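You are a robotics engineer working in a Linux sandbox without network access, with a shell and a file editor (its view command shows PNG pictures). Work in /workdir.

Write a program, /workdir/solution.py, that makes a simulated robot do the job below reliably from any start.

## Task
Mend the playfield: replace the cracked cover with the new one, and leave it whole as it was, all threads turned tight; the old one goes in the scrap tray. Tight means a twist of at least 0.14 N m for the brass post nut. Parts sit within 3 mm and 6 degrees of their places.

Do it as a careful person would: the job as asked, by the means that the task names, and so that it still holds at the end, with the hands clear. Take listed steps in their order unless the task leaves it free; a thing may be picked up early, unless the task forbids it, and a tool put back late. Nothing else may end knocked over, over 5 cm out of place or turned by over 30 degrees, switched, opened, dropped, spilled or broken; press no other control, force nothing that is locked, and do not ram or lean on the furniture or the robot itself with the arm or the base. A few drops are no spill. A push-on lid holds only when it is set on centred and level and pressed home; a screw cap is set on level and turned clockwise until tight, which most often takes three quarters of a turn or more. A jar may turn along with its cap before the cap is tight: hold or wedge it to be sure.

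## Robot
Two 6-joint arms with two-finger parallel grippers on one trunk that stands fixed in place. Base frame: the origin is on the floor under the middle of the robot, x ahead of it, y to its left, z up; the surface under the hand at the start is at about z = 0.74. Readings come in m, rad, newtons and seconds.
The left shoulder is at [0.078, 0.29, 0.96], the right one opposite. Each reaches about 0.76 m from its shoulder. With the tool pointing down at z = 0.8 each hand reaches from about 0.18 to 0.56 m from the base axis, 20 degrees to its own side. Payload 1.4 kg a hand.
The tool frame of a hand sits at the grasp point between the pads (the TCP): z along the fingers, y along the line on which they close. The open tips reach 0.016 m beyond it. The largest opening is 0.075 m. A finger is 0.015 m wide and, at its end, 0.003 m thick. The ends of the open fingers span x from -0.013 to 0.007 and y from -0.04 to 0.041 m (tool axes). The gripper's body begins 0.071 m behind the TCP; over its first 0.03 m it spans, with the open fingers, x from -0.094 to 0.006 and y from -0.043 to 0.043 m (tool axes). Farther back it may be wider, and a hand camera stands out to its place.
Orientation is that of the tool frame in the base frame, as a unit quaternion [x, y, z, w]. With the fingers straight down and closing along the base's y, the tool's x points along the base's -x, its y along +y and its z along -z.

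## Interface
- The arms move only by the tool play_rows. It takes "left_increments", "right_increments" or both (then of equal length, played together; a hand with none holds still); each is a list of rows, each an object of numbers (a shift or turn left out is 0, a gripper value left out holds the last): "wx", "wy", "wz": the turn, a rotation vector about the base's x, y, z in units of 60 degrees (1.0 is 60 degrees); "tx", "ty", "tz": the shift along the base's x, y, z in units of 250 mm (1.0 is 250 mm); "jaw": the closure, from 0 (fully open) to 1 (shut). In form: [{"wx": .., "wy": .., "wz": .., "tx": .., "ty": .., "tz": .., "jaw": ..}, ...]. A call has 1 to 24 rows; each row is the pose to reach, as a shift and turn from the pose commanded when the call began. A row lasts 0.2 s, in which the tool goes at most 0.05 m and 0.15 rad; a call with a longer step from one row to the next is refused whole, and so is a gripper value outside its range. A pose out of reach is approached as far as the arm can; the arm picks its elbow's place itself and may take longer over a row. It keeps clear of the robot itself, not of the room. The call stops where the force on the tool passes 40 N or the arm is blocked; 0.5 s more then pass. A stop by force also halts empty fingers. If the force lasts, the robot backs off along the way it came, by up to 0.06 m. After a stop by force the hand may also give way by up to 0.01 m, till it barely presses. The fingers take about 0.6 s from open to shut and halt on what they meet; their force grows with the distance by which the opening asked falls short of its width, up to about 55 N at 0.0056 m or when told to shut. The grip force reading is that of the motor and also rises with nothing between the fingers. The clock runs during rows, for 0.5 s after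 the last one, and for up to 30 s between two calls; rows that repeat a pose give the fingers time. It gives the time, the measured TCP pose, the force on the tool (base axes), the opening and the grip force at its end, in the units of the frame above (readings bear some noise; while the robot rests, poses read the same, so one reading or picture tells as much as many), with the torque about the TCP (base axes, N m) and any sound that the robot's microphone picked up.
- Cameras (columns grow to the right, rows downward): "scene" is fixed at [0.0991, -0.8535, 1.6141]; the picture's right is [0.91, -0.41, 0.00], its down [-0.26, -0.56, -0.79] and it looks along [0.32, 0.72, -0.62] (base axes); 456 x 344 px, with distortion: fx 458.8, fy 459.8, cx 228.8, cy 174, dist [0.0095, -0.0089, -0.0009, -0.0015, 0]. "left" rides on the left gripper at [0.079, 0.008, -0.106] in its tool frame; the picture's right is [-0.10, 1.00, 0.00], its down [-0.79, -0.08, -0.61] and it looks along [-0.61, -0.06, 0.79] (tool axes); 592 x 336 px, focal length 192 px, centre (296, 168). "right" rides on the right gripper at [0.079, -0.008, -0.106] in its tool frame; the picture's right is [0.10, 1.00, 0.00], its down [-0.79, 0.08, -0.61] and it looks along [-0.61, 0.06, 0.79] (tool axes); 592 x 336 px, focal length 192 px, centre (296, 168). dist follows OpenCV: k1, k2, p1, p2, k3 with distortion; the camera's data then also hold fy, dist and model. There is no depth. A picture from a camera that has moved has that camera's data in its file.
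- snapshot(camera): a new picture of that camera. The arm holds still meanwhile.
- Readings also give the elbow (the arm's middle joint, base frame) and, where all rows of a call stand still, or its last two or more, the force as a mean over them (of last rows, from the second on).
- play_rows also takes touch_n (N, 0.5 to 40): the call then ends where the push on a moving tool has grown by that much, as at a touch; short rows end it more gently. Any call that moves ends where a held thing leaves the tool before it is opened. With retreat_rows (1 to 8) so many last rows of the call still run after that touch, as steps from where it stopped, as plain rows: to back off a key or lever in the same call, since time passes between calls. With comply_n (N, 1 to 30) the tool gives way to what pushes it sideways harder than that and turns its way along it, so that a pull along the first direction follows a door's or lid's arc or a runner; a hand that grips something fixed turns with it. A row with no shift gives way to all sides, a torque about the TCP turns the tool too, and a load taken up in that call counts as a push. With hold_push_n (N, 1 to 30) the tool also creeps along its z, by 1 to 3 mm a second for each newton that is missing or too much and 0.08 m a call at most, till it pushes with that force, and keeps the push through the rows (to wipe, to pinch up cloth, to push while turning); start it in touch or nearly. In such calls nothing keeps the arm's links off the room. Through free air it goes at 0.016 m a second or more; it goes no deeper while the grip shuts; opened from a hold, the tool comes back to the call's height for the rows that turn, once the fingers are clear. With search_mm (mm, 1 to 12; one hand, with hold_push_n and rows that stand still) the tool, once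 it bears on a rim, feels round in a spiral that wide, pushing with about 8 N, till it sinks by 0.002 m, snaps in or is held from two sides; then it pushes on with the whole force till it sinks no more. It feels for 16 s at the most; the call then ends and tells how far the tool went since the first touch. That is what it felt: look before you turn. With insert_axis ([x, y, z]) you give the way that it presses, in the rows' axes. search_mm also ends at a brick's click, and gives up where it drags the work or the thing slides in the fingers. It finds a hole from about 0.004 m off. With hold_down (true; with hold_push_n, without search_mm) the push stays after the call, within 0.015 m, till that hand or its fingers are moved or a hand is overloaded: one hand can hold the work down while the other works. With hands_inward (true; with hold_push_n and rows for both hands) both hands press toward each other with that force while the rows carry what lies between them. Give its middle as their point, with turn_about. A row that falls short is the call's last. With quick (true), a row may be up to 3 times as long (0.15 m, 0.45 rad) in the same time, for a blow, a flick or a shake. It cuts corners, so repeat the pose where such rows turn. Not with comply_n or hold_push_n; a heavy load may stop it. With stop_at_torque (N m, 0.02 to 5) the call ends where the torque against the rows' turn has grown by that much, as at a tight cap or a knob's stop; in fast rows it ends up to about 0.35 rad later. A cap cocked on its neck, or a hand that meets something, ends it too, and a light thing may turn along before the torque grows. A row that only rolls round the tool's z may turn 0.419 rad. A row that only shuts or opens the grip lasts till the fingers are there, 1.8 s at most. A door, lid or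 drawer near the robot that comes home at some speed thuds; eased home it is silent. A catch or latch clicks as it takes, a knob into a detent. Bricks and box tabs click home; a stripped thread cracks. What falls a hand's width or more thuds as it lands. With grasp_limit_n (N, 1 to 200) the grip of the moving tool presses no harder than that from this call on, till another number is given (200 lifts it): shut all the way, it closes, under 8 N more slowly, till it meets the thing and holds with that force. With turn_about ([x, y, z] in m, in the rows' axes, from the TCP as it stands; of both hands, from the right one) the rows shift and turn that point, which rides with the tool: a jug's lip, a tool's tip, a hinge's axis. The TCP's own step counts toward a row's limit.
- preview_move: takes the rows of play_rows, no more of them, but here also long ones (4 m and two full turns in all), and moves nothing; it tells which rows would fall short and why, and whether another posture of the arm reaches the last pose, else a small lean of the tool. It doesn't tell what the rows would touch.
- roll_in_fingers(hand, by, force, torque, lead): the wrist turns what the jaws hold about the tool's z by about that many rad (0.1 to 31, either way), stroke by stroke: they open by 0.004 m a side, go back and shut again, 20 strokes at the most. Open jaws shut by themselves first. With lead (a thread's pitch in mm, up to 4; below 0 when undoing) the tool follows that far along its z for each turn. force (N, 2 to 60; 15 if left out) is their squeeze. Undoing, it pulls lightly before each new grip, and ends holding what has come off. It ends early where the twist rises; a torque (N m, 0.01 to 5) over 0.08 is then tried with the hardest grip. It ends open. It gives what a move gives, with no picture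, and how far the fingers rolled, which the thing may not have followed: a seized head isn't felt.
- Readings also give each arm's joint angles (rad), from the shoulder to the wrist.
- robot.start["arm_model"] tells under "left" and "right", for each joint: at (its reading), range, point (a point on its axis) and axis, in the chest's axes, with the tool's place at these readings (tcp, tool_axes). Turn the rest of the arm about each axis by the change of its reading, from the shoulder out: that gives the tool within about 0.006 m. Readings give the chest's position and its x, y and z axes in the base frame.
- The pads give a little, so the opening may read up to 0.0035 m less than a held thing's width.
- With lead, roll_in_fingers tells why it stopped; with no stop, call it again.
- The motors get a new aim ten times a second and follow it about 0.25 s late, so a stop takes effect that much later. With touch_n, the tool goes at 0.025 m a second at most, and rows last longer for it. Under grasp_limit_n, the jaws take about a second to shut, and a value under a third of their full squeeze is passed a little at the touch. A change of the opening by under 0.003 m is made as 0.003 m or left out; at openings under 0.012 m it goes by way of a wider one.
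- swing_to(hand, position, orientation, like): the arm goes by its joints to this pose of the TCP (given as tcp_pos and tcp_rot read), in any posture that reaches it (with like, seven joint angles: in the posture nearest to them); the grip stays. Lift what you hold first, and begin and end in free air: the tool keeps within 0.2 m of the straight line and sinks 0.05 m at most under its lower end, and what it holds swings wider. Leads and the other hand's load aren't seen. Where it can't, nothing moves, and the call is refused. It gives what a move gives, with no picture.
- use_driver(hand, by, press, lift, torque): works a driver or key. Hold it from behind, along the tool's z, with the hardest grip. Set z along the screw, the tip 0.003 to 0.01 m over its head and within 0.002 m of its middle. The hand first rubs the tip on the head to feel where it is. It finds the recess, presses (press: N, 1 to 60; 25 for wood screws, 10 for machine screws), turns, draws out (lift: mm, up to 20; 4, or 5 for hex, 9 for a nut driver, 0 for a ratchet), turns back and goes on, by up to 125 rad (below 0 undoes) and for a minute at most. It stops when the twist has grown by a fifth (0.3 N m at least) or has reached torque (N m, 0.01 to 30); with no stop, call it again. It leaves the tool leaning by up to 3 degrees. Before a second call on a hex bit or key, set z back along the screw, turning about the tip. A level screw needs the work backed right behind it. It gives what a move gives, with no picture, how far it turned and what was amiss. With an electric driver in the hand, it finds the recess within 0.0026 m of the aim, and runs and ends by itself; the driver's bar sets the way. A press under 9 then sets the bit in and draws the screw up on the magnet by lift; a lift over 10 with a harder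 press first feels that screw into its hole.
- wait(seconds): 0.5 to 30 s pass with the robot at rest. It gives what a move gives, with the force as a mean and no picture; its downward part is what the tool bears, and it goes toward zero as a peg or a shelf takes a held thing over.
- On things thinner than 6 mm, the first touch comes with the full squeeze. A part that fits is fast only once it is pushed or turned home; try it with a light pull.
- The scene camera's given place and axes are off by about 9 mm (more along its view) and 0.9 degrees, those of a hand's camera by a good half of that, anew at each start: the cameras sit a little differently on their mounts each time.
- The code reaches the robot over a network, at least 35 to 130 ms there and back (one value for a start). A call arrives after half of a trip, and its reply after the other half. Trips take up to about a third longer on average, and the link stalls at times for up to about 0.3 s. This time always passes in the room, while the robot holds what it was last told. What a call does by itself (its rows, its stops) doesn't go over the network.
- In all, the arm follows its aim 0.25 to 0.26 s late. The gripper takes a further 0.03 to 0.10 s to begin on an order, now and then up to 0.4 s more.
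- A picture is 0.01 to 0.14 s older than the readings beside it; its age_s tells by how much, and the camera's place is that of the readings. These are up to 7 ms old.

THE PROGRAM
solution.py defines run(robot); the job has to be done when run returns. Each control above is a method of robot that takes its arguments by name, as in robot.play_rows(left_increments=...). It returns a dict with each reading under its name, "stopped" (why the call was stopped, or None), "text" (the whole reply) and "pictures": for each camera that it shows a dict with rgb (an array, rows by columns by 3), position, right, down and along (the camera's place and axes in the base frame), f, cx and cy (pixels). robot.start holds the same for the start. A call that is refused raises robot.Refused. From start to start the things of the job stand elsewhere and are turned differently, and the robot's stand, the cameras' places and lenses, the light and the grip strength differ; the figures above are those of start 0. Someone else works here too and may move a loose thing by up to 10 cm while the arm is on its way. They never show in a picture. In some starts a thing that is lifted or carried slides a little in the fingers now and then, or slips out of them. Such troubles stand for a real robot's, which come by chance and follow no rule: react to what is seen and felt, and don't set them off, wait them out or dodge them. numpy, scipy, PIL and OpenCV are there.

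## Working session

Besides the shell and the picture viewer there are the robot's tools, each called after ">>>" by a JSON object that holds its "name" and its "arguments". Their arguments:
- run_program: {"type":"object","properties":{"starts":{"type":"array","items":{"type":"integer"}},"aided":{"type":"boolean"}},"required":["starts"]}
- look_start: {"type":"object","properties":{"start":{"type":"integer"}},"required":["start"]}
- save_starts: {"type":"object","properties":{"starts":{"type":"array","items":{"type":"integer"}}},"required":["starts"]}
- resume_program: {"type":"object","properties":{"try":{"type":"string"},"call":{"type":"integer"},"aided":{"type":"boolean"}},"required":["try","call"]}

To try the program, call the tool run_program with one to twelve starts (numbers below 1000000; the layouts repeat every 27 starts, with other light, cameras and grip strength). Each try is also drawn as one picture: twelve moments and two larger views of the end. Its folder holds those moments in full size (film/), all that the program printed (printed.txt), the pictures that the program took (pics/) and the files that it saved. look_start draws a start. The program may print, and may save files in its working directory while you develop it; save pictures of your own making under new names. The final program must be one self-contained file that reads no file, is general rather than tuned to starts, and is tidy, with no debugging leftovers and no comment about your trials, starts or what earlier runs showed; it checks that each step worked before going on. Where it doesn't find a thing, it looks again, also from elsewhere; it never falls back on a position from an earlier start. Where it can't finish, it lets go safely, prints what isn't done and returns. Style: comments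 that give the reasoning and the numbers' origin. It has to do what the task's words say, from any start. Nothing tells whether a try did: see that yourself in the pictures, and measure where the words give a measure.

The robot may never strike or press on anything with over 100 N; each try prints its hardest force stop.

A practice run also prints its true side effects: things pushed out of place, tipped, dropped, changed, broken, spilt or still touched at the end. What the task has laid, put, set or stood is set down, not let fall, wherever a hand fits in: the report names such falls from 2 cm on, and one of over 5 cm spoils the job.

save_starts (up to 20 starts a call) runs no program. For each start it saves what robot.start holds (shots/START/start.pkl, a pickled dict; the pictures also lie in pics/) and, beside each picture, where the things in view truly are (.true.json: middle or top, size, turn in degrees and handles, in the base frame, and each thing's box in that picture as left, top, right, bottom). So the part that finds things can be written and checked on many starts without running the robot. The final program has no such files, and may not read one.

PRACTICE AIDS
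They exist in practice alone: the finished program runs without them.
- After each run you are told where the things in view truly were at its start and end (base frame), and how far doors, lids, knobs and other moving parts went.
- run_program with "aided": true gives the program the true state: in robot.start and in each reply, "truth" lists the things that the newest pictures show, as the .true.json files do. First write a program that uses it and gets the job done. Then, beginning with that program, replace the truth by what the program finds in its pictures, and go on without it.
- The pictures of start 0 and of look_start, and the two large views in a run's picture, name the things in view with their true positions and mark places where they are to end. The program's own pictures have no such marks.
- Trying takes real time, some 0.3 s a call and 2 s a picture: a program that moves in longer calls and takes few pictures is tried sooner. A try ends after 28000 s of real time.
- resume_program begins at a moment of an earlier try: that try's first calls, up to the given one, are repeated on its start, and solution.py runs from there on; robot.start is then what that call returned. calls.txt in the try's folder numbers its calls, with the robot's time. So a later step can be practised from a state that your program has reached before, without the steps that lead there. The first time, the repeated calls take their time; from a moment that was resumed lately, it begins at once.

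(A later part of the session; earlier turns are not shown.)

```bash
cd /workdir; cat src/a_geom.py src/b_models.py
```

```text
import copy
import itertools

import cv2
import numpy as np
from scipy.optimize import least_squares
from scipy.spatial import ConvexHull
from scipy.spatial.transform import Rotation

MM = 1e-3
UP = np.array([0.0, 0.0, 1.0])
TABLE = 0.74  # height of the table top, from the task


class Failed(Exception):
    """A step went amiss; another try may mend it."""


# ---------------------------------------------------------------- poses (4 x 4 matrices)

def rot(vector):
    return cv2.Rodrigues(np.asarray(vector, float).reshape(3))[0]


def rotvec(R):
    return Rotation.from_matrix(R).as_rotvec()


def frame(R=None, p=(0, 0, 0)):
    T = np.eye(4)
    T[:3, 3] = p
    if R is not None:
        T[:3, :3] = R
    return T


def level(p, yaw):
    return frame(rot([0, 0, yaw]), p)


def inv(T):
    return frame(T[:3, :3].T, -T[:3, :3].T @ T[:3, 3])


def apply(T, points):
    return np.asarray(points, float) @ T[:3, :3].T + T[:3, 3]


def gap(A, B):
    """Shift and turn (base axes) that take pose B to pose A."""
    return np.r_[A[:3, 3] - B[:3, 3], rotvec(A[:3, :3] @ B[:3, :3].T)]


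def moved(T, d):
    """Pose T after a shift d[:3] and, if given, a turn d[3:] about its own origin."""
    return frame(rot(d[3:]) @ T[:3, :3] if len(d) > 3 else T[:3, :3], T[:3, 3] + d[:3])


def raised(T, dz):
    return moved(T, dz * UP)


def yaw_of(T):
    return np.arctan2(T[1, 0] - T[0, 1], T[0, 0] + T[1, 1])


def tilt_of(T):
    return np.arccos(np.clip(T[2, 2], -1, 1))


def wrap(angle):
    return (angle + np.pi) % (2 * np.pi) - np.pi


def norm(v):
    return float(np.linalg.norm(v))


def unit(v):
    return v / (np.linalg.norm(v, axis=-1, keepdims=True) + 1e-12)


def tool_pose(point, heading, lean, tool_point=(0, 0, 0)):
    """Tool pose that brings tool_point to point, with the jaws closing along a level line.

    The camera sits behind the fingers as seen along the heading, and the fingers
    lean from straight down toward the heading.
    """
    R = rot([0, 0, heading]) @ rot([0, -lean, 0]) @ np.diag([-1.0, 1.0, -1.0])
    return frame(R, np.asarray(point, float) - R @ np.asarray(tool_point, float))


# ---------------------------------------------------------------- arm kinematics

class Linkage:
    """Closed-form posture of one arm; the link lengths come from the robot's arm_model."""

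    def __init__(self, start, side):
        model = start["arm_model"][side]
        joints = [0, 1, 3, 4, 5, 6]  # the third entry is a dummy without an axis
        points = np.array(model["point"])[joints] + start["chest position"]
        axes = np.array(model["axis"])[joints]
        at = np.array(model["at"])[joints]
        self.limits = np.array(model["range"])[joints]
        self.base = np.r_[points[0, :2], points[1, 2]]
        self.offset = norm(points[1] - self.base)
        upper, fore = points[2] - points[1], points[3] - points[2]
        self.upper, self.fore = norm(upper), norm(fore)
        self.straight = at[2] - np.arccos(unit(upper) @ unit(fore))  # elbow reading at full stretch
        centre = points[4] + axes[4] * (axes[4] @ (points[5] - points[4]))  # the last two axes meet here
        self.link = norm(centre - points[3])
        self.tool = np.array(model["tool_axes"]) @ (np.add(model["tcp"], start["chest position"]) - centre)

    def posture(self, T):
        """(room, axes, points): the least angle to a joint's end, and the joints' lines."""
        R = T[:3, :3]
        centre = T[:3, 3] - R @ self.tool
        out = unit((centre - self.base) * [1, 1, 0])
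        side = np.array([-out[1], out[0], 0.0])
        pitch = np.arctan2(R[:, 2] @ out, R[2, 2]) % (2 * np.pi)
        link = np.sin(pitch) * out + np.cos(pitch) * UP
        ahead = np.sin(pitch) * UP - np.cos(pitch) * out
        wrist, shoulder = centre - self.link * link, self.base + self.offset * out
        r, h = (wrist - shoulder) @ out, wrist[2] - shoulder[2]
        cos = (r * r + h * h - self.upper ** 2 - self.fore ** 2) / (2 * self.upper * self.fore)
        bend = np.arccos(np.clip(cos, -1, 1))
        lift = np.arctan2(r, h) - np.arctan2(self.fore * np.sin(bend), self.upper + self.fore * np.cos(bend))
        q = np.array([lift, bend + self.straight, pitch - lift - bend - self.straight,
                      np.pi / 2 + np.arcsin(np.clip(R[:, 2] @ side, -1, 1)),
                      np.arctan2(R[:, 1] @ ahead, -R[:, 0] @ ahead)])
        # Near full stretch the arm is stiff and its force reading poor: 0.3 rad counts as the elbow's end.
        room = min((q - self.limits[1:, 0]).min(), (self.limits[1:, 1] - q).min(), bend - 0.3 - max(cos - 1, 0))
        elbow = shoulder + self.upper * (np.sin(lift) * out + np.cos(lift) * UP)
        return (room, np.array([UP, side, side, side, ahead, R[:, 2]]),
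                np.array([self.base, shoulder, elbow, wrist, centre, centre]))

    def outward(self, point):
        return np.arctan2(point[1] - self.base[1], point[0] - self.base[0])

    def heading(self, T):
        """The direction square to the closing line, within half a turn of the arm's own."""
        out = self.outward(T[:3, 3])
        return out + wrap(np.arctan2(-T[0, 1], T[1, 1]) - out)

    def room(self, *poses):
        return min(self.posture(T)[0] for T in poses)

    def jacobian(self, T):
        _, axes, points = self.posture(T)
        return np.vstack([np.cross(axes, T[:3, 3] - points).T, axes.T])


# ---------------------------------------------------------------- what the things look like
# Shapes are in mm, measured from close pictures of the parts. Only the ratio of the two
# colours at an edge is used, which shade and colour cast leave as it is.

COLOURS = dict(cream=(225, 205, 140), ivory=(250, 245, 205), blue=(25, 55, 165), red=(200, 35, 35),
               green=(55, 115, 70), black=(35, 33, 35), table=(105, 110, 120), wood=(150, 110, 60),
               white=(230, 230, 230), yellowed=(150, 120, 50), moss=(65, 80, 50), rust=(110, 55, 28),
               orange=(200, 90, 20))
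OPPONENTS = np.array([[0.2, 0.2, 0.2], [1, -1, 0], [0.5, 0.5, -1]], np.float32)


def tone(rgb):
    """Log brightness, red against green, yellow against blue; the 20 tames the grain in the dark."""
    return np.log(np.asarray(rgb, np.float32) + 20) @ OPPONENTS.T


class Outline:
    """Points on a thing's visible edges, each with a normal, a tangent and the step in tone across it."""

    def __init__(self):
        self.points, self.normals, self.tangents, self.steps = (np.zeros((0, 3)) for _ in range(4))
        self.face = np.zeros(0)  # 1: shows only while the side face below it does, -1: only while not
        self.solids = []  # corner points of convex parts that can hide the edges

    def add(self, points, normals, inside, outside, face=0, tangents=None):
        n = len(points)
        normals = np.broadcast_to(normals, (n, 3))
        tangents = np.cross(UP, normals) if tangents is None else np.broadcast_to(tangents, (n, 3))
        self.points = np.vstack([self.points, points * MM])
        self.normals = np.vstack([self.normals, normals])
        self.tangents = np.vstack([self.tangents, tangents])
        self.steps = np.vstack([self.steps, np.tile(tone(COLOURS[outside]) - tone(COLOURS[inside]), (n, 1))])
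        self.face = np.r_[self.face, np.full(n, face)]

    def line(self, a, b, left, right, trim=1.5, face=0):
        a, b = np.array([*a, 0.0]), np.array([*b, 0.0])
        length, d = norm(b - a), unit(b - a)
        along = np.linspace(trim, length - trim, max(3, round(length / 3)))
        self.add(a + along[:, None] * d, [d[1], -d[0], 0], left, right, face)

    def polygon(self, corners, inside, outside):
        for a, b in zip(corners, corners[1:] + corners[:1]):
            self.line(a, b, inside, outside, trim=3)

    def arc(self, centre, radii, span, inside, outside, n):
        rx, ry = np.broadcast_to(radii, 2)
        t = np.radians(span[0] + (span[1] - span[0]) * (np.arange(n) + 0.5) / n)
        self.add(np.c_[centre[0] + rx * np.cos(t), centre[1] + ry * np.sin(t), 0 * t],
                 unit(np.c_[ry * np.cos(t), rx * np.sin(t), 0 * t]), inside, outside)

    def rounded(self, corners, radius, inside, outside):
        """The line at this distance round a polygon whose corners run anticlockwise."""
        corners = np.array(corners, float)
        after = np.roll(corners, -1, axis=0)
        normals = unit((after - corners)[:, ::-1] * [1, -1])
        angles = np.degrees(np.arctan2(normals[:, 1], normals[:, 0]))
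        for k, (a, b, normal) in enumerate(zip(corners, after, normals)):
            self.line(a + radius * normal, b + radius * normal, inside, outside)
            turn = (angles[k] - angles[k - 1]) % 360
            self.arc(a, radius, (angles[k] - turn, angles[k]), inside, outside, round(turn / 20))

    def diamond(self, x, y, w, h, inside, outside):
        self.polygon([(x, y + h), (x - w, y), (x, y - h), (x + w, y)], inside, outside)

    def heart(self, x, y, sx, sy, inside, outside, first=0.75, n=10):
        """The usual heart curve without its cusps; with sy below 0 it is a spade's blade."""
        def curve(t):
            return np.c_[x + sx * 16 * np.sin(t) ** 3,
                         y + sy * (13 * np.cos(t) - 5 * np.cos(2 * t) - 2 * np.cos(3 * t) - np.cos(4 * t)), 0 * t]
        t = np.linspace(first, 2.4, n)
        t = np.r_[t, -t]
        self.add(curve(t), unit(np.cross(UP, curve(t + 1e-3) - curve(t))) * np.sign(sy), inside, outside)


def prism(centres, radius, z0, z1):
    """Corner points (m) of an upright prism round some circles (mm)."""
    t = np.arange(12) * np.pi / 6
    ring = np.concatenate([np.add(c, radius * np.c_[np.cos(t), np.sin(t)]) for c in centres])
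    return np.vstack([np.c_[ring, np.full(len(ring), z)] for z in (z0, z1)]) * MM


def corners(x, y):
    return np.array([(-x, -y), (x, -y), (x, y), (-x, y)])


# The cover's frame: the middle of its top face, y toward its narrow end.
HOLES = np.array([(-18.0, 54.0), (-18.0, -30.0), (18.0, -54.0)])  # far stud, plain pin, near stud
COVER_RIM, COVER_THICK = 11.5, 3 * MM  # its edge runs this far (mm) round the holes
# The playfield's frame: the middle of its top face, x away from the blue band.
FIELD_TOP = TABLE + 24 * MM
SEAT = np.array([-35.0, 6.0, 32.0])  # the fitted cover's frame in it
POSTS = HOLES + SEAT[:2]
FAR, NEAR = 0, 2
COVER_TOP, REST_TOP, TRAY_FLOOR = FIELD_TOP + SEAT[2] * MM, TABLE + 14 * MM, TABLE + 4 * MM
PITCH, THREAD = 0.8 * MM, 4.8 * MM  # an M5 thread, which a nut leaves after six turns
STUD_HEIGHT = 10 * MM  # the studs' tapered tips stand this far above the cover

# Convex solids, as corner points. A nut's frame is the middle of its underside; its bore shows
# as a black dot a little below its top face. The tray's is the middle of its floor.
NUT, BORE = np.vstack([prism([(0, 0)], 10, 4, 14), prism([(0, 0)], 5.5, 0, 4)]), 13.2 * MM * UP
COVER = prism(HOLES, COVER_RIM, -3, 0)
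RAILS = [prism([(-34, y), (34, y)], 6, -17, -3) for y in (23, -37)]  # of the rest, in the cover's frame
TRAY = np.vstack([prism(corners(45, 75), *part) for part in ((10, 18, 21), (3, -2, 18))])
TRAY_WALLS = [prism(corners(51, 81)[[k - 1, k]], 4, -4, 21) for k in range(4)]
SLAB, LEAFLET = prism(corners(109, 84), 1, -24, 0), prism([(-210, 148), (210, 148)], 1, -24, -20)
LEAFLET = np.vstack([LEAFLET, LEAFLET + [0, 0.19, 0], LEAFLET + [0, 0.134, 0.262]])
FITTINGS = [prism(POSTS, 13, 0, 32), np.vstack([prism([(28, -36)], 14, 0, 18), prism([(90, -60)], 8, 0, 18)])]
STUDS = [prism([POSTS[post]], 11, 30, 47) for post in (FAR, NEAR)]  # with their nuts


def playfield_outline():
    o = Outline()
    rim = [((-81, 85), (-110, 85), "blue"), ((-110, 85), (-110, -85), "blue"), ((-110, -85), (-81, -85), "blue"),
           ((-79, -85), (-5, -85), "red"), ((6, -85), (110, -85), "cream"), ((110, -85), (110, -21), "cream"),
           ((110, -2), (110, 85), "ivory"), ((110, 85), (41, 85), "ivory"), ((17, 85), (-79, 85), "cream")]
    for a, b, colour in rim:
        o.line(a, b, colour, "table", face=-1)
        if colour in ("blue", "red"):  # cream is too like the wooden side to be told from it
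            o.line(a, b, colour, "wood", face=1)
    o.line((-79.3, -47), (-79.3, 85), "blue", "cream")
    o.line((-79.3, -47.7), (-0.4, -85), "cream", "red", trim=5)
    o.arc((93.6, 53.7), (82.5, 74.2), (157, 280), "green", "cream", 55)
    o.arc((93.7, 53.7), (66.3, 57.9), (150, 282), "ivory", "green", 48)
    for y in (60.3, 26.1, -8.05):
        o.polygon([(-102.9, y), (-95.85, y - 16.4), (-88.8, y)], "cream", "blue")
    o.diamond(74.95, 23.85, 8.0, 11.85, "red", "ivory")
    o.heart(83.7, 61.25, 0.71, 0.72, "red", "ivory")
    o.heart(50.6, 62.65, 0.64, -0.61, "black", "ivory", first=1.15, n=8)
    o.solids = FITTINGS + STUDS
    return o


def cover_outline(face, border, print_, ground=None):
    o = Outline()
    if ground:
        o.rounded(HOLES, COVER_RIM, border, ground)
    o.rounded(HOLES + [0, 0.15], 7.67, face, border)
    for hole in HOLES:
        o.arc(hole, 2.85, (0, 360), "black", face, 6)
    o.heart(-4.0, -23.0, 0.68, 0.67, print_, face)
    o.diamond(-10.0, 6.0, 6.7, 9.5, print_, face)
    o.heart(-15.05, 31.7, 0.35, -0.34, border, face, first=1.3, n=4)
    return o


# A finger in the tool's axes (mm), y counted outward from its pad: the pad's end and
# sloping far edge, and the ridge of its back. These make its silhouette for the hand's camera.
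PAD_EDGE = np.array([(6.5, 0.3, 15.4), (-4.5, 0.3, 15.75), (-14.7, 0.3, 5), (-24.9, 0.3, -10), (-40.6, 0.3, -35)])
BACK_EDGE = np.array([(6.6, 2.5, 15), (7.9, 6.6, -13.8), (9.1, 12, -30), (10, 19.4, -50)])
FULL_OPENING = 0.075


def finger_outline(camera):
    """The silhouette of the fully open fingers from this place (m) in the tool's frame."""
    o = Outline()
    for sign in (-1, 1):
        for edge, outward in ((PAD_EDGE, -sign), (BACK_EDGE, sign)):
            corners = (edge + [0, FULL_OPENING / 2 / MM, 0]) * [1, sign, 1]
            for a, b in zip(corners, corners[1:]):
                length, d = norm(b - a), unit(b - a)
                normal = unit(np.cross(d, a - camera / MM))
                o.add(a + np.linspace(2, length - 2, round(length / 2.4))[:, None] * d,
                      normal * np.sign(normal[1] * outward), "black", "table", tangents=d)
    return o


def gripper_solids(opening):
    """Convex parts (tool frame, m) that together hide what the gripper hides from its camera."""
    rear = [(x, y, -60) for x in (-60, 8) for y in (0, 28)]
    parts = [np.vstack([PAD_EDGE[:4], BACK_EDGE[:2]]), np.vstack([PAD_EDGE[3:], BACK_EDGE[1:], rear])]
    solids = [(part * MM + [0, opening / 2, 0]) * [1, sign, 1] for part in parts for sign in (-1, 1)]
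    return solids + [np.array([(x, y, z) for x in (-90, 6) for y in (-62, 62) for z in (-66, -125)]) * MM]


def gripper_points(opening):
    """Points (tool frame, m) on the fingers' edges, and on the body's front and the camera's case."""
    finger = np.vstack([np.linspace(a, b, 5) for edge in (PAD_EDGE, BACK_EDGE) for a, b in zip(edge, edge[1:])])
    finger = finger * MM + [0, opening / 2, 0]
    body = np.mgrid[-94:7:20, -60:61:20, -71:-70].reshape(3, -1).T
    camera = np.mgrid[65:94:14, -22:23:22, -120:-91:14].reshape(3, -1).T
    return np.vstack([finger, finger * [1, -1, 1]]), np.vstack([body, camera]) * MM


PLAYFIELD = playfield_outline()
NEW_COVER = cover_outline("white", "blue", "red")
OLD_COVER, SCRAPPED_COVER = (cover_outline("yellowed", "moss", "rust", ground) for ground in (None, "orange"))
```

```bash
cd /workdir; cat src/c_vision.py
```

```text
# ---------------------------------------------------------------- finding things in pictures

class View:
    """A picture with its camera; pose is the best estimate of the camera's frame in the room."""

    def __init__(self, picture):
        self.rgb = picture["rgb"].astype(np.float32)
        self.focal = np.array([picture["f"], picture.get("fy", picture["f"])])
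        self.centre = np.array([picture["cx"], picture["cy"]]) - 0.5
        axes = np.array([picture["right"], picture["down"], picture["along"]]).T
        self.pose = frame(Rotation.from_matrix(axes).as_matrix(), picture["position"])
        self.hidden = np.zeros(self.rgb.shape[:2], np.uint8)
        self.fix = None  # the fit of the playfield, if it gave the pose

    def pixel(self, points):
        """Pixels of points in the camera's frame (the scene lens bends them by under a pixel)."""
        return points[..., :2] / np.maximum(points[..., 2:], 1e-3) * self.focal + self.centre

    def project(self, points):
        return self.pixel(apply(inv(self.pose), points))

    def on_level(self, pixel, z):
        """Where the pixel's ray meets this height."""
        ray = self.pose[:3, :3] @ np.r_[(pixel - self.centre) / self.focal, 1]
        return self.pose[:3, 3] + ray * (z - self.pose[2, 3]) / min(ray[2], -1e-3)

    def colours(self, pixels):
        pixels = pixels.astype(np.float32)
        return cv2.remap(self.rgb, pixels[..., 0], pixels[..., 1], cv2.INTER_LINEAR, borderMode=cv2.BORDER_REPLICATE)

    def silhouettes(self, T, solids):
        """Mask of these convex parts, whose frame is T in the camera's."""
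        mask = np.zeros_like(self.hidden)
        for solid in solids:
            corners = apply(T, solid)
            corners = corners[corners[:, 2] > 5 * MM]
            if len(corners) > 2:
                hull = cv2.convexHull(np.clip(self.pixel(corners), -3000, 3000).round().astype(np.int32))
                cv2.fillConvexPoly(mask, hull, 1)
        return mask

    def without(self, T, solids):
        """A copy that ignores these solids, whose frame is T in the room, and 3 pixels round them."""
        view = copy.copy(self)
        view.hidden = self.hidden | cv2.dilate(self.silhouettes(inv(self.pose) @ T, solids), np.ones((7, 7), np.uint8))
        return view

    def shows(self, pixels, hidden=None):
        hidden = self.hidden if hidden is None else hidden
        size = np.array(hidden.shape[::-1])
        u, v = np.moveaxis(np.clip(pixels, 0, size - 1).round().astype(int), -1, 0)
        return np.all((pixels > 3) & (pixels < size - 4), axis=-1) & (hidden[v, u] == 0)

    def plan(self, middle, half, cell):
        """The picture laid on the level square round middle: (points, colours, seen)."""
        g = np.arange(-half, half + cell / 2, cell)
        points = np.stack([*np.meshgrid(g, g), np.zeros((len(g), len(g)))], axis=-1) + middle
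        local = apply(inv(self.pose), points)
        pixels = self.pixel(local)
        return points, self.colours(pixels), self.shows(pixels) & (local[..., 2] > 0.02)


def edge_profiles(view, T, outline, reach):
    """Looks for each visible edge point within reach pixels across its expected place.

    Gives the points' indices, pixels and normals, and for each half pixel along the
    normal a refined offset and how well a colour step there matches the expected one.
    """
    local = apply(T, outline.points)
    pixels = view.pixel(local)
    facing = (unit(inv(T)[:3, 3] - outline.points) * outline.normals).sum(1)
    usable = view.shows(pixels, view.hidden | view.silhouettes(T, outline.solids)) & (local[:, 2] > 0.02)
    usable &= ~((outline.face < 0) & (facing > 0) | (outline.face > 0) & (facing < 0.2))
    index = np.flatnonzero(usable)
    if len(index) < 4:
        return None
    pixels, points = pixels[index], outline.points[index]
    tangents = unit(view.pixel(apply(T, points + 1e-4 * outline.tangents[index])) - pixels)
    normals = tangents[:, ::-1] * [1, -1]
    outward = view.pixel(apply(T, points + 1e-4 * outline.normals[index])) - pixels
    normals *= np.sign((normals * outward).sum(1))[:, None]
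    offsets = np.arange(-2 * reach - 4, 2 * reach + 5) / 2
    line = pixels[:, None] + offsets[:, None] * normals[:, None]
    side = 0.8 * tangents[:, None]
    profile = (2 * view.colours(line) + view.colours(line + side) + view.colours(line - side)) / 4
    inside, outside = (profile[:, :-8] + profile[:, 1:-7]) / 2, (profile[:, 8:] + profile[:, 7:-1]) / 2
    step, wanted = tone(outside) - tone(inside), outline.steps[index][:, None]
    likeness = (unit(step) * unit(wanted)).sum(2)
    strength = np.linalg.norm(step, axis=2) / np.linalg.norm(wanted, axis=2)
    match = np.clip((likeness - 0.6) / 0.3, 0, 1) * np.clip(2 * strength, 0, 1)  # glare may halve a step
    slope, direction = profile[:, 2:] - profile[:, :-2], unit(outside - inside)
    before, here, after = ((part * direction).sum(2) for part in (slope[:, 2:-4], slope[:, 3:-3], slope[:, 4:-2]))
    steepest = (here >= before) & (here > after) & (here > 3)
    vertex = np.clip(0.5 * (before - after) / np.minimum(before - 2 * here + after, -1e-3), -0.5, 0.5)
    return index, pixels, normals, offsets[4:-4] + vertex / 2, match * steepest


class Fit:
    """An outline's pose in the camera's frame, with the count and share of edge points that agree."""

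    def __init__(self, pose, count, share, covariance):
        self.pose, self.count, self.share, self.covariance = pose, count, share, covariance


def fit_outline(view, guess, outline, reaches, spread=(0.01, 0.05), pivot=(0, 0, 0)):
    """Robust fit of an outline's pose to the picture, in ever narrower search bands.

    spread is how far (m, rad, about the pivot in the camera's frame) the guess may be off;
    it only settles what the picture leaves open. Gives a Fit or None.
    """
    T, fit, to_pivot = guess.copy(), None, frame(None, -np.asarray(pivot, float))
    prior = np.diag(1 / np.repeat(spread, 3) ** 2)
    for stage, reach in enumerate(reaches):
        found = edge_profiles(view, T, outline, reach)
        if found is None:
            return None
        index, pixels, normals, offsets, score = found
        rows, expected = np.arange(len(index)), np.zeros(len(index))
        if stage == 0:  # the edges first vote for a common shift, so that none latches on to a neighbour
            g = np.arange(-reach, reach + 1)
            shifts = np.stack(np.meshgrid(g, g), axis=-1).reshape(-1, 2)
            votes = cv2.blur(cv2.dilate(score.astype(np.float32), np.ones((1, 5), np.uint8)), (3, 1))
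            columns = np.clip(np.round((shifts @ normals.T + reach) * 2).astype(int), 0, votes.shape[1] - 1)
            expected = normals @ shifts[votes[rows, columns].sum(1).argmax()]
        best = (score * np.exp(-0.5 * ((offsets - expected[:, None]) / (0.6 * reach)) ** 2)).argmax(1)
        good = score[rows, best] > 0.25
        if good.sum() < 8:
            return None
        normals, trust = normals[good], score[rows, best][good]
        targets = pixels[good] + offsets[rows, best][good, None] * normals
        for round_ in range(6):
            local = apply(T, outline.points[index[good]])
            residual = ((targets - view.pixel(local)) * normals).sum(1)
            across = normals * view.focal / local[:, 2:]
            gradient = np.c_[across, -(across * local[:, :2]).sum(1) / local[:, 2]]
            J = np.c_[gradient, np.cross(local - pivot, gradient)]
            stray = (residual - expected[good] * (round_ == 0)) / max(1.0, reach * (0.7 if round_ < 3 else 0.4))
            weight = trust * np.clip(1 - stray ** 2, 0, 1) ** 2 / 0.5 ** 2  # an edge is good to half a pixel
            back = to_pivot @ guess @ inv(to_pivot @ T)
            information = J.T @ (J * weight[:, None]) + prior
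            d = np.linalg.solve(information, J.T @ (weight * residual) + prior @ np.r_[back[:3, 3], rotvec(back[:3, :3])])
            T = inv(to_pivot) @ frame(rot(d[3:]), d[:3]) @ to_pivot @ T
        count = int((np.abs(residual) < 0.7).sum())
        fit = Fit(T, count, count / len(index), np.linalg.inv(information))
    return fit


def sweep_outline(view, outline, middle, half, cell, turns=72, keep=4):
    """Level poses, best first, at which an outline matches the picture in a square round middle."""
    points, colours, seen = view.plan(middle, half, cell)
    smooth = cv2.GaussianBlur(tone(colours), (0, 0), 1.3)
    slopes = np.stack(np.gradient(smooth, axis=(1, 0)))
    slopes *= cv2.erode(seen.astype(np.uint8), np.ones((3, 3), np.uint8))[..., None]
    slopes /= np.sqrt((slopes ** 2).sum((0, 3), keepdims=True)) + 0.08  # strong edges count no more than clear ones
    radius = int(np.linalg.norm(outline.points, axis=1).max() / cell) + 2
    slopes = [cv2.copyMakeBorder(s.astype(np.float32), *[radius] * 4, cv2.BORDER_CONSTANT) for s in slopes]
    use = outline.face <= 0
    best, best_yaw = np.full(seen.shape, -np.inf), np.zeros(seen.shape)
    for yaw in np.arange(turns) * 2 * np.pi / turns:
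        R = rot([0, 0, yaw])
        u, v = (outline.points[use] @ R.T / cell + radius).round().astype(int).T[:2]
        score = 0
        for slope, part in zip(slopes, (outline.normals[use] @ R.T).T):
            kernel = np.zeros((2 * radius + 1, 2 * radius + 1, 3), np.float32)
            np.add.at(kernel, (v, u), part[:, None] * unit(outline.steps[use]))
            score = score + cv2.matchTemplate(slope, kernel, cv2.TM_CCORR)
        best_yaw[score > best] = yaw
        best = np.maximum(best, score)
    poses = []
    for _ in range(keep):
        peak = np.unravel_index(best.argmax(), best.shape)
        poses.append(level(points[peak], best_yaw[peak]))
        best[np.linalg.norm(points - points[peak], axis=-1) < 0.015] = -np.inf
    return poses


def refit(view, outline, guess, spread=(4 * MM, 0.06), least=30):
    """Pose in the room of a printed thing that lies close to the guess, or None."""
    local = inv(view.pose) @ guess
    fits = (fit_outline(view, local, outline, (reach, 4, 2, 2), spread, local[:3, 3]) for reach in (8, 16))
    return next((view.pose @ fit.pose for fit in fits if fit and fit.count >= least and fit.share > 0.45), None)


def locate(view, outline, middle, half, cell, least):
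    """Pose in the room of a flat printed thing that lies level at middle's height, or None.

    The leaflet shows the same things, but smaller and on a slope: a match counts only if
    its own perspective puts it at that height and level, within the cameras' errors.
    """
    best = None
    for pose in sweep_outline(view, outline, middle, half, cell):
        guess = inv(view.pose) @ pose
        fit = fit_outline(view, guess, outline, (8, 4, 2, 2), (0.01, 0.06), guess[:3, 3])
        if fit and fit.count >= least and fit.share > 0.5 and (best is None or fit.count > best.count):
            found = view.pose @ fit.pose
            if abs(found[2, 3] - middle[2]) < 0.03 and tilt_of(found) < np.radians(12):
                best = fit
    return best and view.pose @ best.pose


def warm_mask(view, hues, least):
    """How surely each pixel has a hue in this band (0 is red, 1 yellow) and at least this saturation."""
    r, g, b = np.moveaxis(cv2.GaussianBlur(view.rgb, (0, 0), 0.6), -1, 0)
    hue, saturation = (g - b) / np.maximum(r - b, 1), (r - b) / (r + 4)
    return np.clip((saturation - least) / 0.2 + 0.5, 0, 1) * (hue > hues[0]) * (hue < hues[1]) * (view.hidden == 0)


def blobs(mask, least):
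    """Middle pixels of a mask's patches of at least this area, the largest first."""
    _, _, stats, middles = cv2.connectedComponentsWithStats((mask > 0.5).astype(np.uint8))
    return [middles[1 + k] for k in np.argsort(-stats[1:, 4]) if stats[1 + k, 4] >= least]


def fit_solid(view, mask, solid, guess, freedoms):
    """Fits a convex solid's silhouette to a mask; the pose may change by the rows of freedoms.

    Gives the pose and a score up to 1: how much of the silhouette the mask fills, less
    how much of a ring round it. A solid that is mostly hidden scores 0.
    """
    corners = view.project(apply(guess, solid))
    size = np.ptp(corners, axis=0).max()
    if not 4 < size < 600:
        return guess, 0.0
    stride, low, high = max(1, int(size / 30)), corners.min(0) - 0.4 * size, corners.max(0) + 0.4 * size
    grid = np.mgrid[int(low[0]):int(high[0]):stride, int(low[1]):int(high[1]):stride].reshape(2, -1).T
    shown = view.shows(grid)
    if shown.sum() < 30:
        return guess, 0.0
    seen = mask[grid[shown, 1], grid[shown, 0]]

    def distance(values, pixels):  # the last value swells the silhouette, as blur does
        hull = cv2.convexHull(view.project(apply(moved(guess, values[:-1] @ freedoms), solid)).astype(np.float32))[:, 0]
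        normals = unit((np.roll(hull, -1, axis=0) - hull)[:, ::-1] * [1, -1])
        return ((pixels @ normals.T - (hull * normals).sum(1)).max(1) - values[-1]) / stride

    def residuals(values, softness):
        filled = 0.5 - 0.5 * np.tanh(distance(values - 1, grid[shown]) / softness)
        return np.r_[filled - seen, 0.3 * (values[:-1] - 1), 2 * (values[-1] - 1)]

    values = np.ones(len(freedoms) + 1)  # counted from 1, since the solver's trial steps are relative
    for softness in (3.0, 1.2):
        values = least_squares(residuals, values, diff_step=0.01, max_nfev=15, ftol=2e-3, args=[softness]).x
    pose, d = moved(guess, (values[:-1] - 1) @ freedoms), distance(np.r_[values[:-1] - 1, 0], grid)
    inside, ring = d[shown] < -1, (d[shown] > 1) & (d[shown] < 4)
    if inside.sum() < max(4, 0.35 * (d < -1).sum()) or ring.sum() < 10:
        return guess, 0.0
    return pose, seen[inside].mean() - seen[ring].mean()


def find_tray(view):
    """The scrap tray's frame (middle of its floor, y along its length), or None."""
    mask = warm_mask(view, (0.08, 0.56), 0.55)
    freedoms = np.diag([0.02, 0.02, 0, 0, 0, 0.3])[[0, 1, 5]]
    fits = [fit_solid(view, mask, TRAY, level(view.on_level(pixel, TRAY_FLOOR), yaw), freedoms)
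            for pixel in blobs(mask, 300)[:2] for yaw in np.arange(3) * np.pi / 3]
    pose, score = max(fits, key=lambda fit: fit[1], default=(None, 0))
    return pose if score > 0.7 else None


def brass_mask(view):
    return warm_mask(view, (0.2, 0.95), 0.66)


def fit_nut(view, mask, foot):
    """(pose, score) of an upright nut near this foot, at the same height."""
    return fit_solid(view, mask, NUT, frame(None, foot), np.eye(2, 6) * 5 * MM)


def find_bore(view, top, reach):
    """The middle of an upright nut's top face within reach of top, at that height, or None.

    It shows as a black dot 5 mm wide, with brighter brass on every side of it.
    """
    cell, radius = 0.5 * MM, 16
    points, colours, seen = view.plan(top, reach + radius * cell, cell)
    bright = np.log(colours[..., 0] + 4)
    y, x = np.mgrid[-radius:radius + 1, -radius:radius + 1] * cell
    r, sector = np.hypot(x, y), np.floor(np.arctan2(y, x) / (np.pi / 3)) % 6

    def mean(image, where):
        return cv2.matchTemplate(image.astype(np.float32), (where / where.sum()).astype(np.float32), cv2.TM_CCORR)

    ring = (r > 4 * MM) & (r < 7.5 * MM)
    dot = mean(bright, r < 2.2 * MM)
    contrast = np.min([mean(bright, ring & (sector == k)) for k in range(6)], axis=0) - dot
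    contrast[mean((colours[..., 0] - colours[..., 2]) / (colours[..., 0] + 4), ring) < 0.6] = 0
    contrast[mean(seen, r < 2.2 * MM) < 0.3] = 0
    peak = np.unravel_index(contrast.argmax(), contrast.shape)
    if contrast[peak] < 0.2:
        return None
    middles = points[radius:-radius, radius:-radius]
    weights = np.clip(dot[peak] + 0.4 * contrast[peak] - dot, 0, None) * (np.linalg.norm(middles - middles[peak], axis=-1) < 3 * MM)
    return (middles * weights[..., None]).sum((0, 1)) / weights.sum()
```

```bash
cd /workdir; cat src/d_hand.py
```

```text
# ---------------------------------------------------------------- the hands

class ArmErrors:
    """Learns where a tool truly is for a read pose, from pictures of the playfield.

    Most of the error is an offset in each joint and a sag that grows with the lever of the
    hand's weight. A shift and a turn take up how far the playfield's assumed place is off,
    and a smooth local term (a Gaussian process) whatever is left.
    """

    SPREAD = np.r_[np.radians([1.5, 1.5, 1.5, 3, 3, 3]), np.radians([3, 3, 3]), 0.02, 0.02, 0.004, np.radians(2)]
    LOCAL = np.repeat([1.0 * MM, np.radians(0.35)], 3)
    PLAY = np.radians(0.12)  # play in each gear, which changes from one move to the next

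    def __init__(self, linkage):
        self.linkage = linkage
        self.values = np.zeros(len(self.SPREAD))
        self.reads, self.trues, self.noises = [], [], []
        self.weights = np.zeros((0, 6))

    def _model(self, read):
        """The true pose by the joint model, and its slope in the model's values."""
        _, axes, points = self.linkage.posture(read)
        J = self.linkage.jacobian(read)
        levers = J[2, 1:4]
        turns = self.values[:6] + np.r_[0, self.values[6:9] * levers, 0, 0]
        middle = np.array([0.45, 0.1, 0.0])
        T = read
        for axis, point, turn in [*zip(axes[::-1], points[::-1], turns[::-1]), (UP, middle, self.values[12])]:
            R = rot(axis * turn)
            T = frame(R, point - R @ point) @ T
        slope = np.c_[J, J[:, 1:4] * levers, np.eye(6, 3), np.r_[np.cross(UP, read[:3, 3] - middle), UP]]
        return moved(T, self.values[9:12]), slope

    def _nearness(self, read):
        """Poses count as alike within about 8 cm and 0.5 rad."""
        reads = np.array(self.reads).reshape(-1, 4, 4)
        shift = ((reads[:, :3, 3] - read[:3, 3]) ** 2).sum(1) / 0.08 ** 2
        turn = ((reads[:, :3, :3] - read[:3, :3]) ** 2).sum((1, 2)) / 2 / 0.5 ** 2
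        return np.exp(-0.5 * (shift + turn))

    def learn(self, read, true, covariance):
        alike = np.flatnonzero(self._nearness(read) > 0.98)
        if len(alike) >= 3 or len(self.reads) >= 70:  # keeps the sums small and the samples spread
            drop = alike[0] if len(alike) else 0
            del self.reads[drop], self.trues[drop], self.noises[drop]
        J = self.linkage.jacobian(read)
        self.reads.append(read)
        self.trues.append(true)
        self.noises.append(covariance + self.PLAY ** 2 * J @ J.T + np.diag((0.2 * self.LOCAL) ** 2))
        C = np.kron(np.array([self._nearness(r) for r in self.reads]), np.diag(self.LOCAL ** 2))
        for k, noise in enumerate(self.noises):
            C[6 * k:6 * k + 6, 6 * k:6 * k + 6] += noise
        for _ in range(2):
            poses, slopes = zip(*map(self._model, self.reads))
            B = np.vstack(slopes)
            error = np.concatenate([gap(a, b) for a, b in zip(self.trues, poses)]) + B @ self.values
            solved = np.linalg.solve(C + (B * self.SPREAD ** 2) @ B.T, error)
            self.values = self.SPREAD ** 2 * (B.T @ solved)
        self.weights = solved.reshape(-1, 6) * self.LOCAL ** 2

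    def true(self, read):
        return moved(self._model(read)[0], self._nearness(read) @ self.weights)

    def read(self, true):
        read = true
        for _ in range(3):
            read = moved(read, gap(true, self.true(read)))
        return read


class Hand:
    """One arm with its gripper and camera. Poses handed to it are true poses in the room."""

    def __init__(self, robot, side):
        self.robot, self.side, self.reply = robot, side, robot.start
        self.linkage = Linkage(robot.start, side)
        self.errors = ArmErrors(self.linkage)
        self.aim = self.reading()  # the pose last commanded; rows count from it
        self.given_mount = inv(self.aim) @ View(robot.start["pictures"][side]).pose
        self.mount = self.given_mount  # the camera's frame in the tool's
        self.field = None  # the playfield's pose, once known
        self.held, self.shape = None, None  # a carried thing's frame in the tool's, and its solid

    # -- readings

    def reading(self):
        return frame(Rotation.from_quat(self.reply[self.side + "_tcp_rot"]).as_matrix(), self.reply[self.side + "_tcp_pos"])

    def pose(self):
        return self.errors.true(self.reading())

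    def goal(self):
        """The true pose that the last command asks for."""
        return self.errors.true(self.aim)

    def opening(self):
        return self.reply[self.side + "_width"]

    def force(self):
        return np.array(self.reply[self.side + "_wrist_force"])

    def twist(self):
        return self.reply[self.side + "_torque"][2]

    def room(self, *poses):
        return self.linkage.room(*(moved(T, gap(T, self.errors.true(T))) for T in poses))

    def bottom(self, T):
        """Height of the carried thing's lowest point with the tool at T."""
        return apply(T @ self.held, self.shape)[:, 2].min()

    # -- moving

    def play(self, aims, openings=None, **options):
        """One row for each read pose in aims. Tells whether they were all within reach."""
        openings = openings if isinstance(openings, list) else [openings] * len(aims)
        for first in range(0, len(aims), 24):
            rows = []
            for aim, opening in zip(aims[first:first + 24], openings[first:]):
                d = gap(aim, self.aim) / np.repeat([0.25, np.pi / 3], 3)
                rows.append(dict(zip(("tx", "ty", "tz", "wx", "wy", "wz"), d.tolist())))
                if opening is not None:
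                    rows[-1]["jaw"] = float(np.clip(1 - opening / FULL_OPENING, 0, 1))
            try:
                self.reply = self.robot.play_rows(**{self.side + "_increments": rows}, **options)
            except self.robot.Refused as refusal:
                raise Failed(f"a move was refused: {refusal}")
            short = "out of reach" in self.reply["text"]
            self.aim = self.reading() if short or self.reply["stopped"] else aim  # as the robot does
            if short:
                return False
            if self.reply["stopped"]:
                raise Failed(f"the {self.side} arm stopped: {self.reply['stopped']}")
        return True

    def line(self, start, end, step=0.03, turn=0.14):
        """Poses after start up to end, within the limits of a row (0.05 m, 0.15 rad).

        The heading goes the way round that the wrist can, which may be the longer one.
        """
        swing = self.linkage.heading(end) - self.linkage.heading(start)
        rest = gap(moved(end, np.r_[0, 0, 0, -swing * UP]), start)
        n = int(max(1, np.ceil(norm(rest[:3]) / step), np.ceil(np.hypot(norm(rest[3:]), swing) / turn * 1.05)))
        return [moved(moved(start, rest * k / n), np.r_[0, 0, 0, swing * k / n * UP]) for k in range(1, n + 1)]

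    def move(self, *poses, step=0.03, opening=None, rest=1, **options):
        aims = [self.aim]
        for pose in poses:
            aims += self.line(aims[-1], self.errors.read(pose), step, 0.4 if options.get("quick") else 0.14)
        return self.play(aims[1:] + aims[-1:] * rest, opening, **options)

    def nudge(self, d, step=0.03, opening=None, rest=0, **options):
        aims = self.line(self.aim, moved(self.aim, np.asarray(d, float)), step)
        return self.play(aims + aims[-1:] * rest, opening, **options)

    def travel(self, target, height, opening=None, step=0.03):
        """Goes up to this height at least, over, and down to target."""
        for _ in range(3):  # a stretch out of reach on the way only breaks off the call
            start = self.goal()
            low = norm((target - start)[:2, 3]) < 0.015  # a shift on the spot needs no lift
            ends = [raised(T, max(0, height - T[2, 3])) for T in (start, target) if not low]
            if self.move(*ends, target, opening=opening, step=step):
                return
        if norm(gap(target, self.pose())[:3]) > 0.02:
            raise Failed(f"a place is out of the {self.side} arm's reach")

    def carry(self, target):
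        """Takes the held thing to target, gently and just high enough to clear the studs."""
        under = max(T[2, 3] - self.bottom(T) for T in (self.goal(), target))
        self.travel(target, COVER_TOP + STUD_HEIGHT + 6 * MM + under, step=0.015)

    def jaws(self, opening, **options):
        self.play([self.aim], opening, **options)

    def release(self, opening):
        self.held = self.shape = None
        self.jaws(opening)
        self.nudge(0.035 * UP, 0.012)

    def approach(self, find, heights, tolerance):
        """Steers by pictures to the pose find(view), by way of these heights above it.

        Each step is the error that one picture shows, so the arm's sag and the camera's own
        errors drop out. The gears' play of about 2 mm may call for a few last corrections.
        """
        for height in heights:
            view = self.look()
            self.nudge(gap(raised(find(view), height), view.tool), 0.012, rest=1)
        for last in (False, False, False, True):
            view = self.look(learn=not heights)
            error = gap(find(view), view.tool)
            if norm(error[:2]) < tolerance and abs(error[2]) < 2 * MM and norm(error[3:]) < 0.02 or last:
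                break
            self.nudge(error, 0.012, rest=1)
        if norm(error[:3]) > tolerance + 4 * MM:
            raise Failed(f"the {self.side} hand does not get to its place")
        return view

    # -- seeing

    def calibrate(self, pictures):
        """Finds the camera's true mount from the open fingers; in the mean of several
        pictures the background blurs away and the fingers stay."""
        view = View(dict(pictures[0], rgb=np.mean([p["rgb"] for p in pictures], axis=0)))
        fit = fit_outline(view, inv(self.given_mount), finger_outline(self.given_mount[:3, 3]),
                          (22, 8, 4, 2), (5 * MM, np.radians(0.5)))
        if fit is None or fit.count < 50:
            return False
        self.mount = inv(fit.pose)
        return True

    def view(self, picture):
        """A picture of this hand's camera, posed by the readings and the learnt errors."""
        view = View(picture)
        view.read = view.pose @ inv(self.given_mount)
        view.pose = self.errors.true(view.read) @ self.mount
        return view.without(view.pose @ inv(self.mount), gripper_solids(self.opening()))

    def past_load(self, view):
        """The view with the carried thing blanked out."""
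        return view if self.held is None else view.without(view.pose @ inv(self.mount) @ self.held, [self.shape])

    def anchor(self, view, learn=True):
        """Sets the camera's pose by the playfield, where enough of it shows."""
        guess, known = inv(view.pose) @ self.field, len(self.errors.reads) >= 3
        if not self.errors.reads:  # an arm that has learnt nothing may be centimetres off
            found = locate(view, PLAYFIELD, self.field[:3, 3], 0.1, 3 * MM, 60)
            if found is None:
                return
            guess = inv(view.pose) @ found
        fit = fit_outline(self.past_load(view), guess, PLAYFIELD, (10 if known else 20, 5, 3, 2),
                          (3 * MM, np.radians(1)) if known else (0.02, 0.1), inv(self.mount)[:3, 3])
        if fit is None or fit.count < 60 or fit.share < 0.4:
            return
        view.pose, view.fix = self.field @ inv(fit.pose), fit
        if learn:
            R = np.kron(np.eye(2), view.pose[:3, :3])
            self.errors.learn(view.read, view.pose @ inv(self.mount), R @ fit.covariance @ R.T)

    def look(self, learn=True):
        """A new picture. Learn only in free air: a push bends the arm unseen by its readings."""
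        view = self.view(self.robot.snapshot(camera=self.side)["pictures"][self.side])
        self.anchor(view, learn)
        view.tool = view.pose @ inv(self.mount)
        return view
```

```bash
cd /workdir; cat src/e_wrench.py
```

```text
# ---------------------------------------------------------------- gripping and turning a nut

PAD = np.array([0, 0, 10 * MM])  # the spot between the pads that takes things, 5.6 mm short of the tips
CLEAR = COVER_TOP + 0.05  # the TCP's height between places: the tips pass 2 cm over the nuts
LEANS = np.radians(np.arange(10, 46, 5))  # beyond these the camera's case comes down to the table
NUT_OPENING, COVER_OPENING, LET_GO = 0.034, 0.066, 0.059  # a nut is 20 mm wide, a cover 44 to 49 in the grip
TIGHT = 0.14  # N m, from the task


def grip_pose(point, heading, lean):
    return tool_pose(point, heading, lean, PAD)


def tip_depth(lean):
    """How far the fingertips' lowest corner lies below the spot PAD."""
    return 5.6 * MM * np.cos(lean) + 6.5 * MM * np.sin(lean)


def nut_grip(foot, heading, lean):
    """Tool pose for a nut that stands on the point foot: the tips stay 4 mm above that."""
    return grip_pose(foot + (tip_depth(lean) + 4 * MM) * UP, heading, lean)


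def holds_nut(hand):
    return 0.015 < hand.opening() < 0.023


class Wrench:
    """Strokes of one hand round a stud, between the headings left and right.

    The jaws close along a level line and the hand swings about the stud's own axis, so it
    may lean as much as its reach needs. A nut's rise is its height above the cover.
    Pads that slip round a nut twist it with about 0.008 N m for each newton of squeeze,
    so the squeeze serves as a torque limit.
    """

    def __init__(self, hand, foot):
        self.hand, self.foot = hand, foot
        out, step = hand.linkage.outward(foot), np.radians(10)
        plans = []
        for lean in LEANS[:6]:
            def fits(heading):
                return hand.room(*(nut_grip(foot + dz * UP, heading, lean) for dz in (0, 0.035))) > 0.1
            ends = [next((k for k in range(11) if not fits(out + sign * k * step)), 11) - 1 for sign in (-1, 1)]
            # A long stroke saves time, but a steep hand judges a nut's place better.
            plans.append((sum(ends) * step - 3 * lean, lean, out - ends[0] * step, out + ends[1] * step))
        _, self.lean, self.right, self.left = max(plans)
        if self.left - self.right < 0.5:
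            raise Failed("a stud is out of reach")

    def pose(self, heading, rise):
        """Tool pose for the nut on the stud; one that is carried counts as it sits in the fingers."""
        foot = self.foot + max(rise, 0) * UP
        T = nut_grip(foot, heading, self.lean)
        return T if self.hand.held is None else moved(T, foot - (T @ self.hand.held)[:3, 3])

    def arc(self, start, end, rise, rise_after):
        """Read poses for quick rows of up to 0.3 rad."""
        n = int(abs(end - start) / 0.3) + 1
        return [self.hand.errors.read(self.pose(*at)) for at in np.linspace((start, rise), (end, rise_after), n + 1)]

    def turn(self, start, end, rise, squeeze):
        """Shuts the jaws on the nut and turns it, following the thread. Gives its new rise."""
        after = rise + PITCH * (end - start) / (2 * np.pi)
        self.hand.play([self.hand.aim] + self.arc(start, end, rise, after)[1:], 0, quick=True, grasp_limit_n=squeeze)
        if not holds_nut(self.hand):
            raise Failed("the fingers lost the nut on its stud")
        return after

    def reset(self, start, end, rise):
        """Lets off any pull, opens the jaws and swings them back round the nut."""
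        aims = self.arc(start, end, rise, rise)
        self.hand.held = self.hand.shape = None
        aims = aims[:1] * 3 + self.arc(start, end, rise, rise)[1:]
        self.hand.play(aims + aims[-1:], [None] * 2 + [NUT_OPENING] * (len(aims) - 1), quick=True)

    def comes_up(self):
        """A light pull. The arm gives 2 N for each mm, so 6 mm make about 12 N on a nut that is fast."""
        start = self.hand.reading()[2, 3]
        for least in (2 * MM, 7 * MM):
            self.hand.nudge(6 * MM * UP, 3 * MM, rest=1)
            if self.hand.reading()[2, 3] - start < least:
                return False
        return True

    def look_over(self, *headings):
        """The nut's rise as seen from just above, or None if the stud is bare.

        It is where the line of sight to the bore meets the stud's axis. The looks also teach
        the arm its errors along the stroke.
        """
        rises = []
        for heading in headings:
            self.hand.travel(self.pose(heading, 0.028), CLEAR, NUT_OPENING)
            view = self.hand.look()
            bore = find_bore(view, self.foot + BORE + THREAD / 2 * UP, 8 * MM)
            if bore is not None:
                ray = bore - view.pose[:3, 3]
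                miss = bore + ray * ((self.foot - bore)[:2] @ ray[:2]) / (ray[:2] @ ray[:2]) - self.foot - BORE
                if norm(miss[:2]) < 3 * MM:
                    rises.append(miss[2])
        return float(np.median(rises)) if rises else None

    def straddle(self, heading, rise):
        """Lowers the open fingers round the nut."""
        self.hand.move(self.pose(heading, rise), step=0.012)
        self.hand.approach(lambda view: self.pose(heading, rise), (), 3 * MM)

    def undo(self, rise):
        """Turns the nut off and lifts it; the first two strokes take the hardest grip, to free it."""
        self.straddle(self.right, rise)
        for stroke in itertools.count():
            rise = self.turn(self.right, self.left, rise, 200 if stroke < 2 else 30)
            if self.comes_up():
                self.hand.held, self.hand.shape = inv(self.pose(0, 0)) @ frame(None, self.foot), NUT
                return
            if rise > THREAD + 3 * PITCH:
                raise Failed("a nut does not come off")
            self.reset(self.left, self.right, rise)

    def catches(self):
        """Gives the nut that stands on the stud's tip a first stroke, and tells if it is then fast.

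        The hand aims 3 mm below the thread's start, which presses with about 6 N.
        """
        self.turn(self.left, self.right, THREAD - 3 * MM, 30)
        return not self.comes_up()

    def run_down(self):
        """Turns the nut home with a light grip, which cannot strip it should it be cocked."""
        rise = THREAD - PITCH * (self.left - self.right) / (2 * np.pi)
        while True:
            self.reset(self.right, self.left, rise)
            if rise < -0.05 * PITCH:
                return
            rise = self.turn(self.left, self.right, rise, 18)

    def drag(self):
        """Mean twist against six small clockwise steps; the pads stick and slip, so one says little."""
        twists = []
        for heading in self.left - min((self.left - self.right) / 8, 0.17) * np.arange(1, 8):
            self.hand.move(self.pose(heading, 0), rest=0)
            twists.append(self.hand.twist())
        return np.mean(twists[1:]), heading

    def tighten(self):
        """Turns till the pads slip at more than the twist asked for, the arm's own friction taken off."""
        self.straddle(self.left, 0)
        idle, heading = self.drag()
        for squeeze in (34, 42, 200, 200, 200, 200):
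            self.reset(heading, self.left, 0)
            self.hand.jaws(0, grasp_limit_n=squeeze)
            twist, heading = self.drag()
            if holds_nut(self.hand) and twist - idle > 1.1 * TIGHT:
                self.hand.release(NUT_OPENING)
                return
            self.turn(heading, self.right, 0, squeeze)
            heading = self.right
        raise Failed("a nut does not get tight")
```

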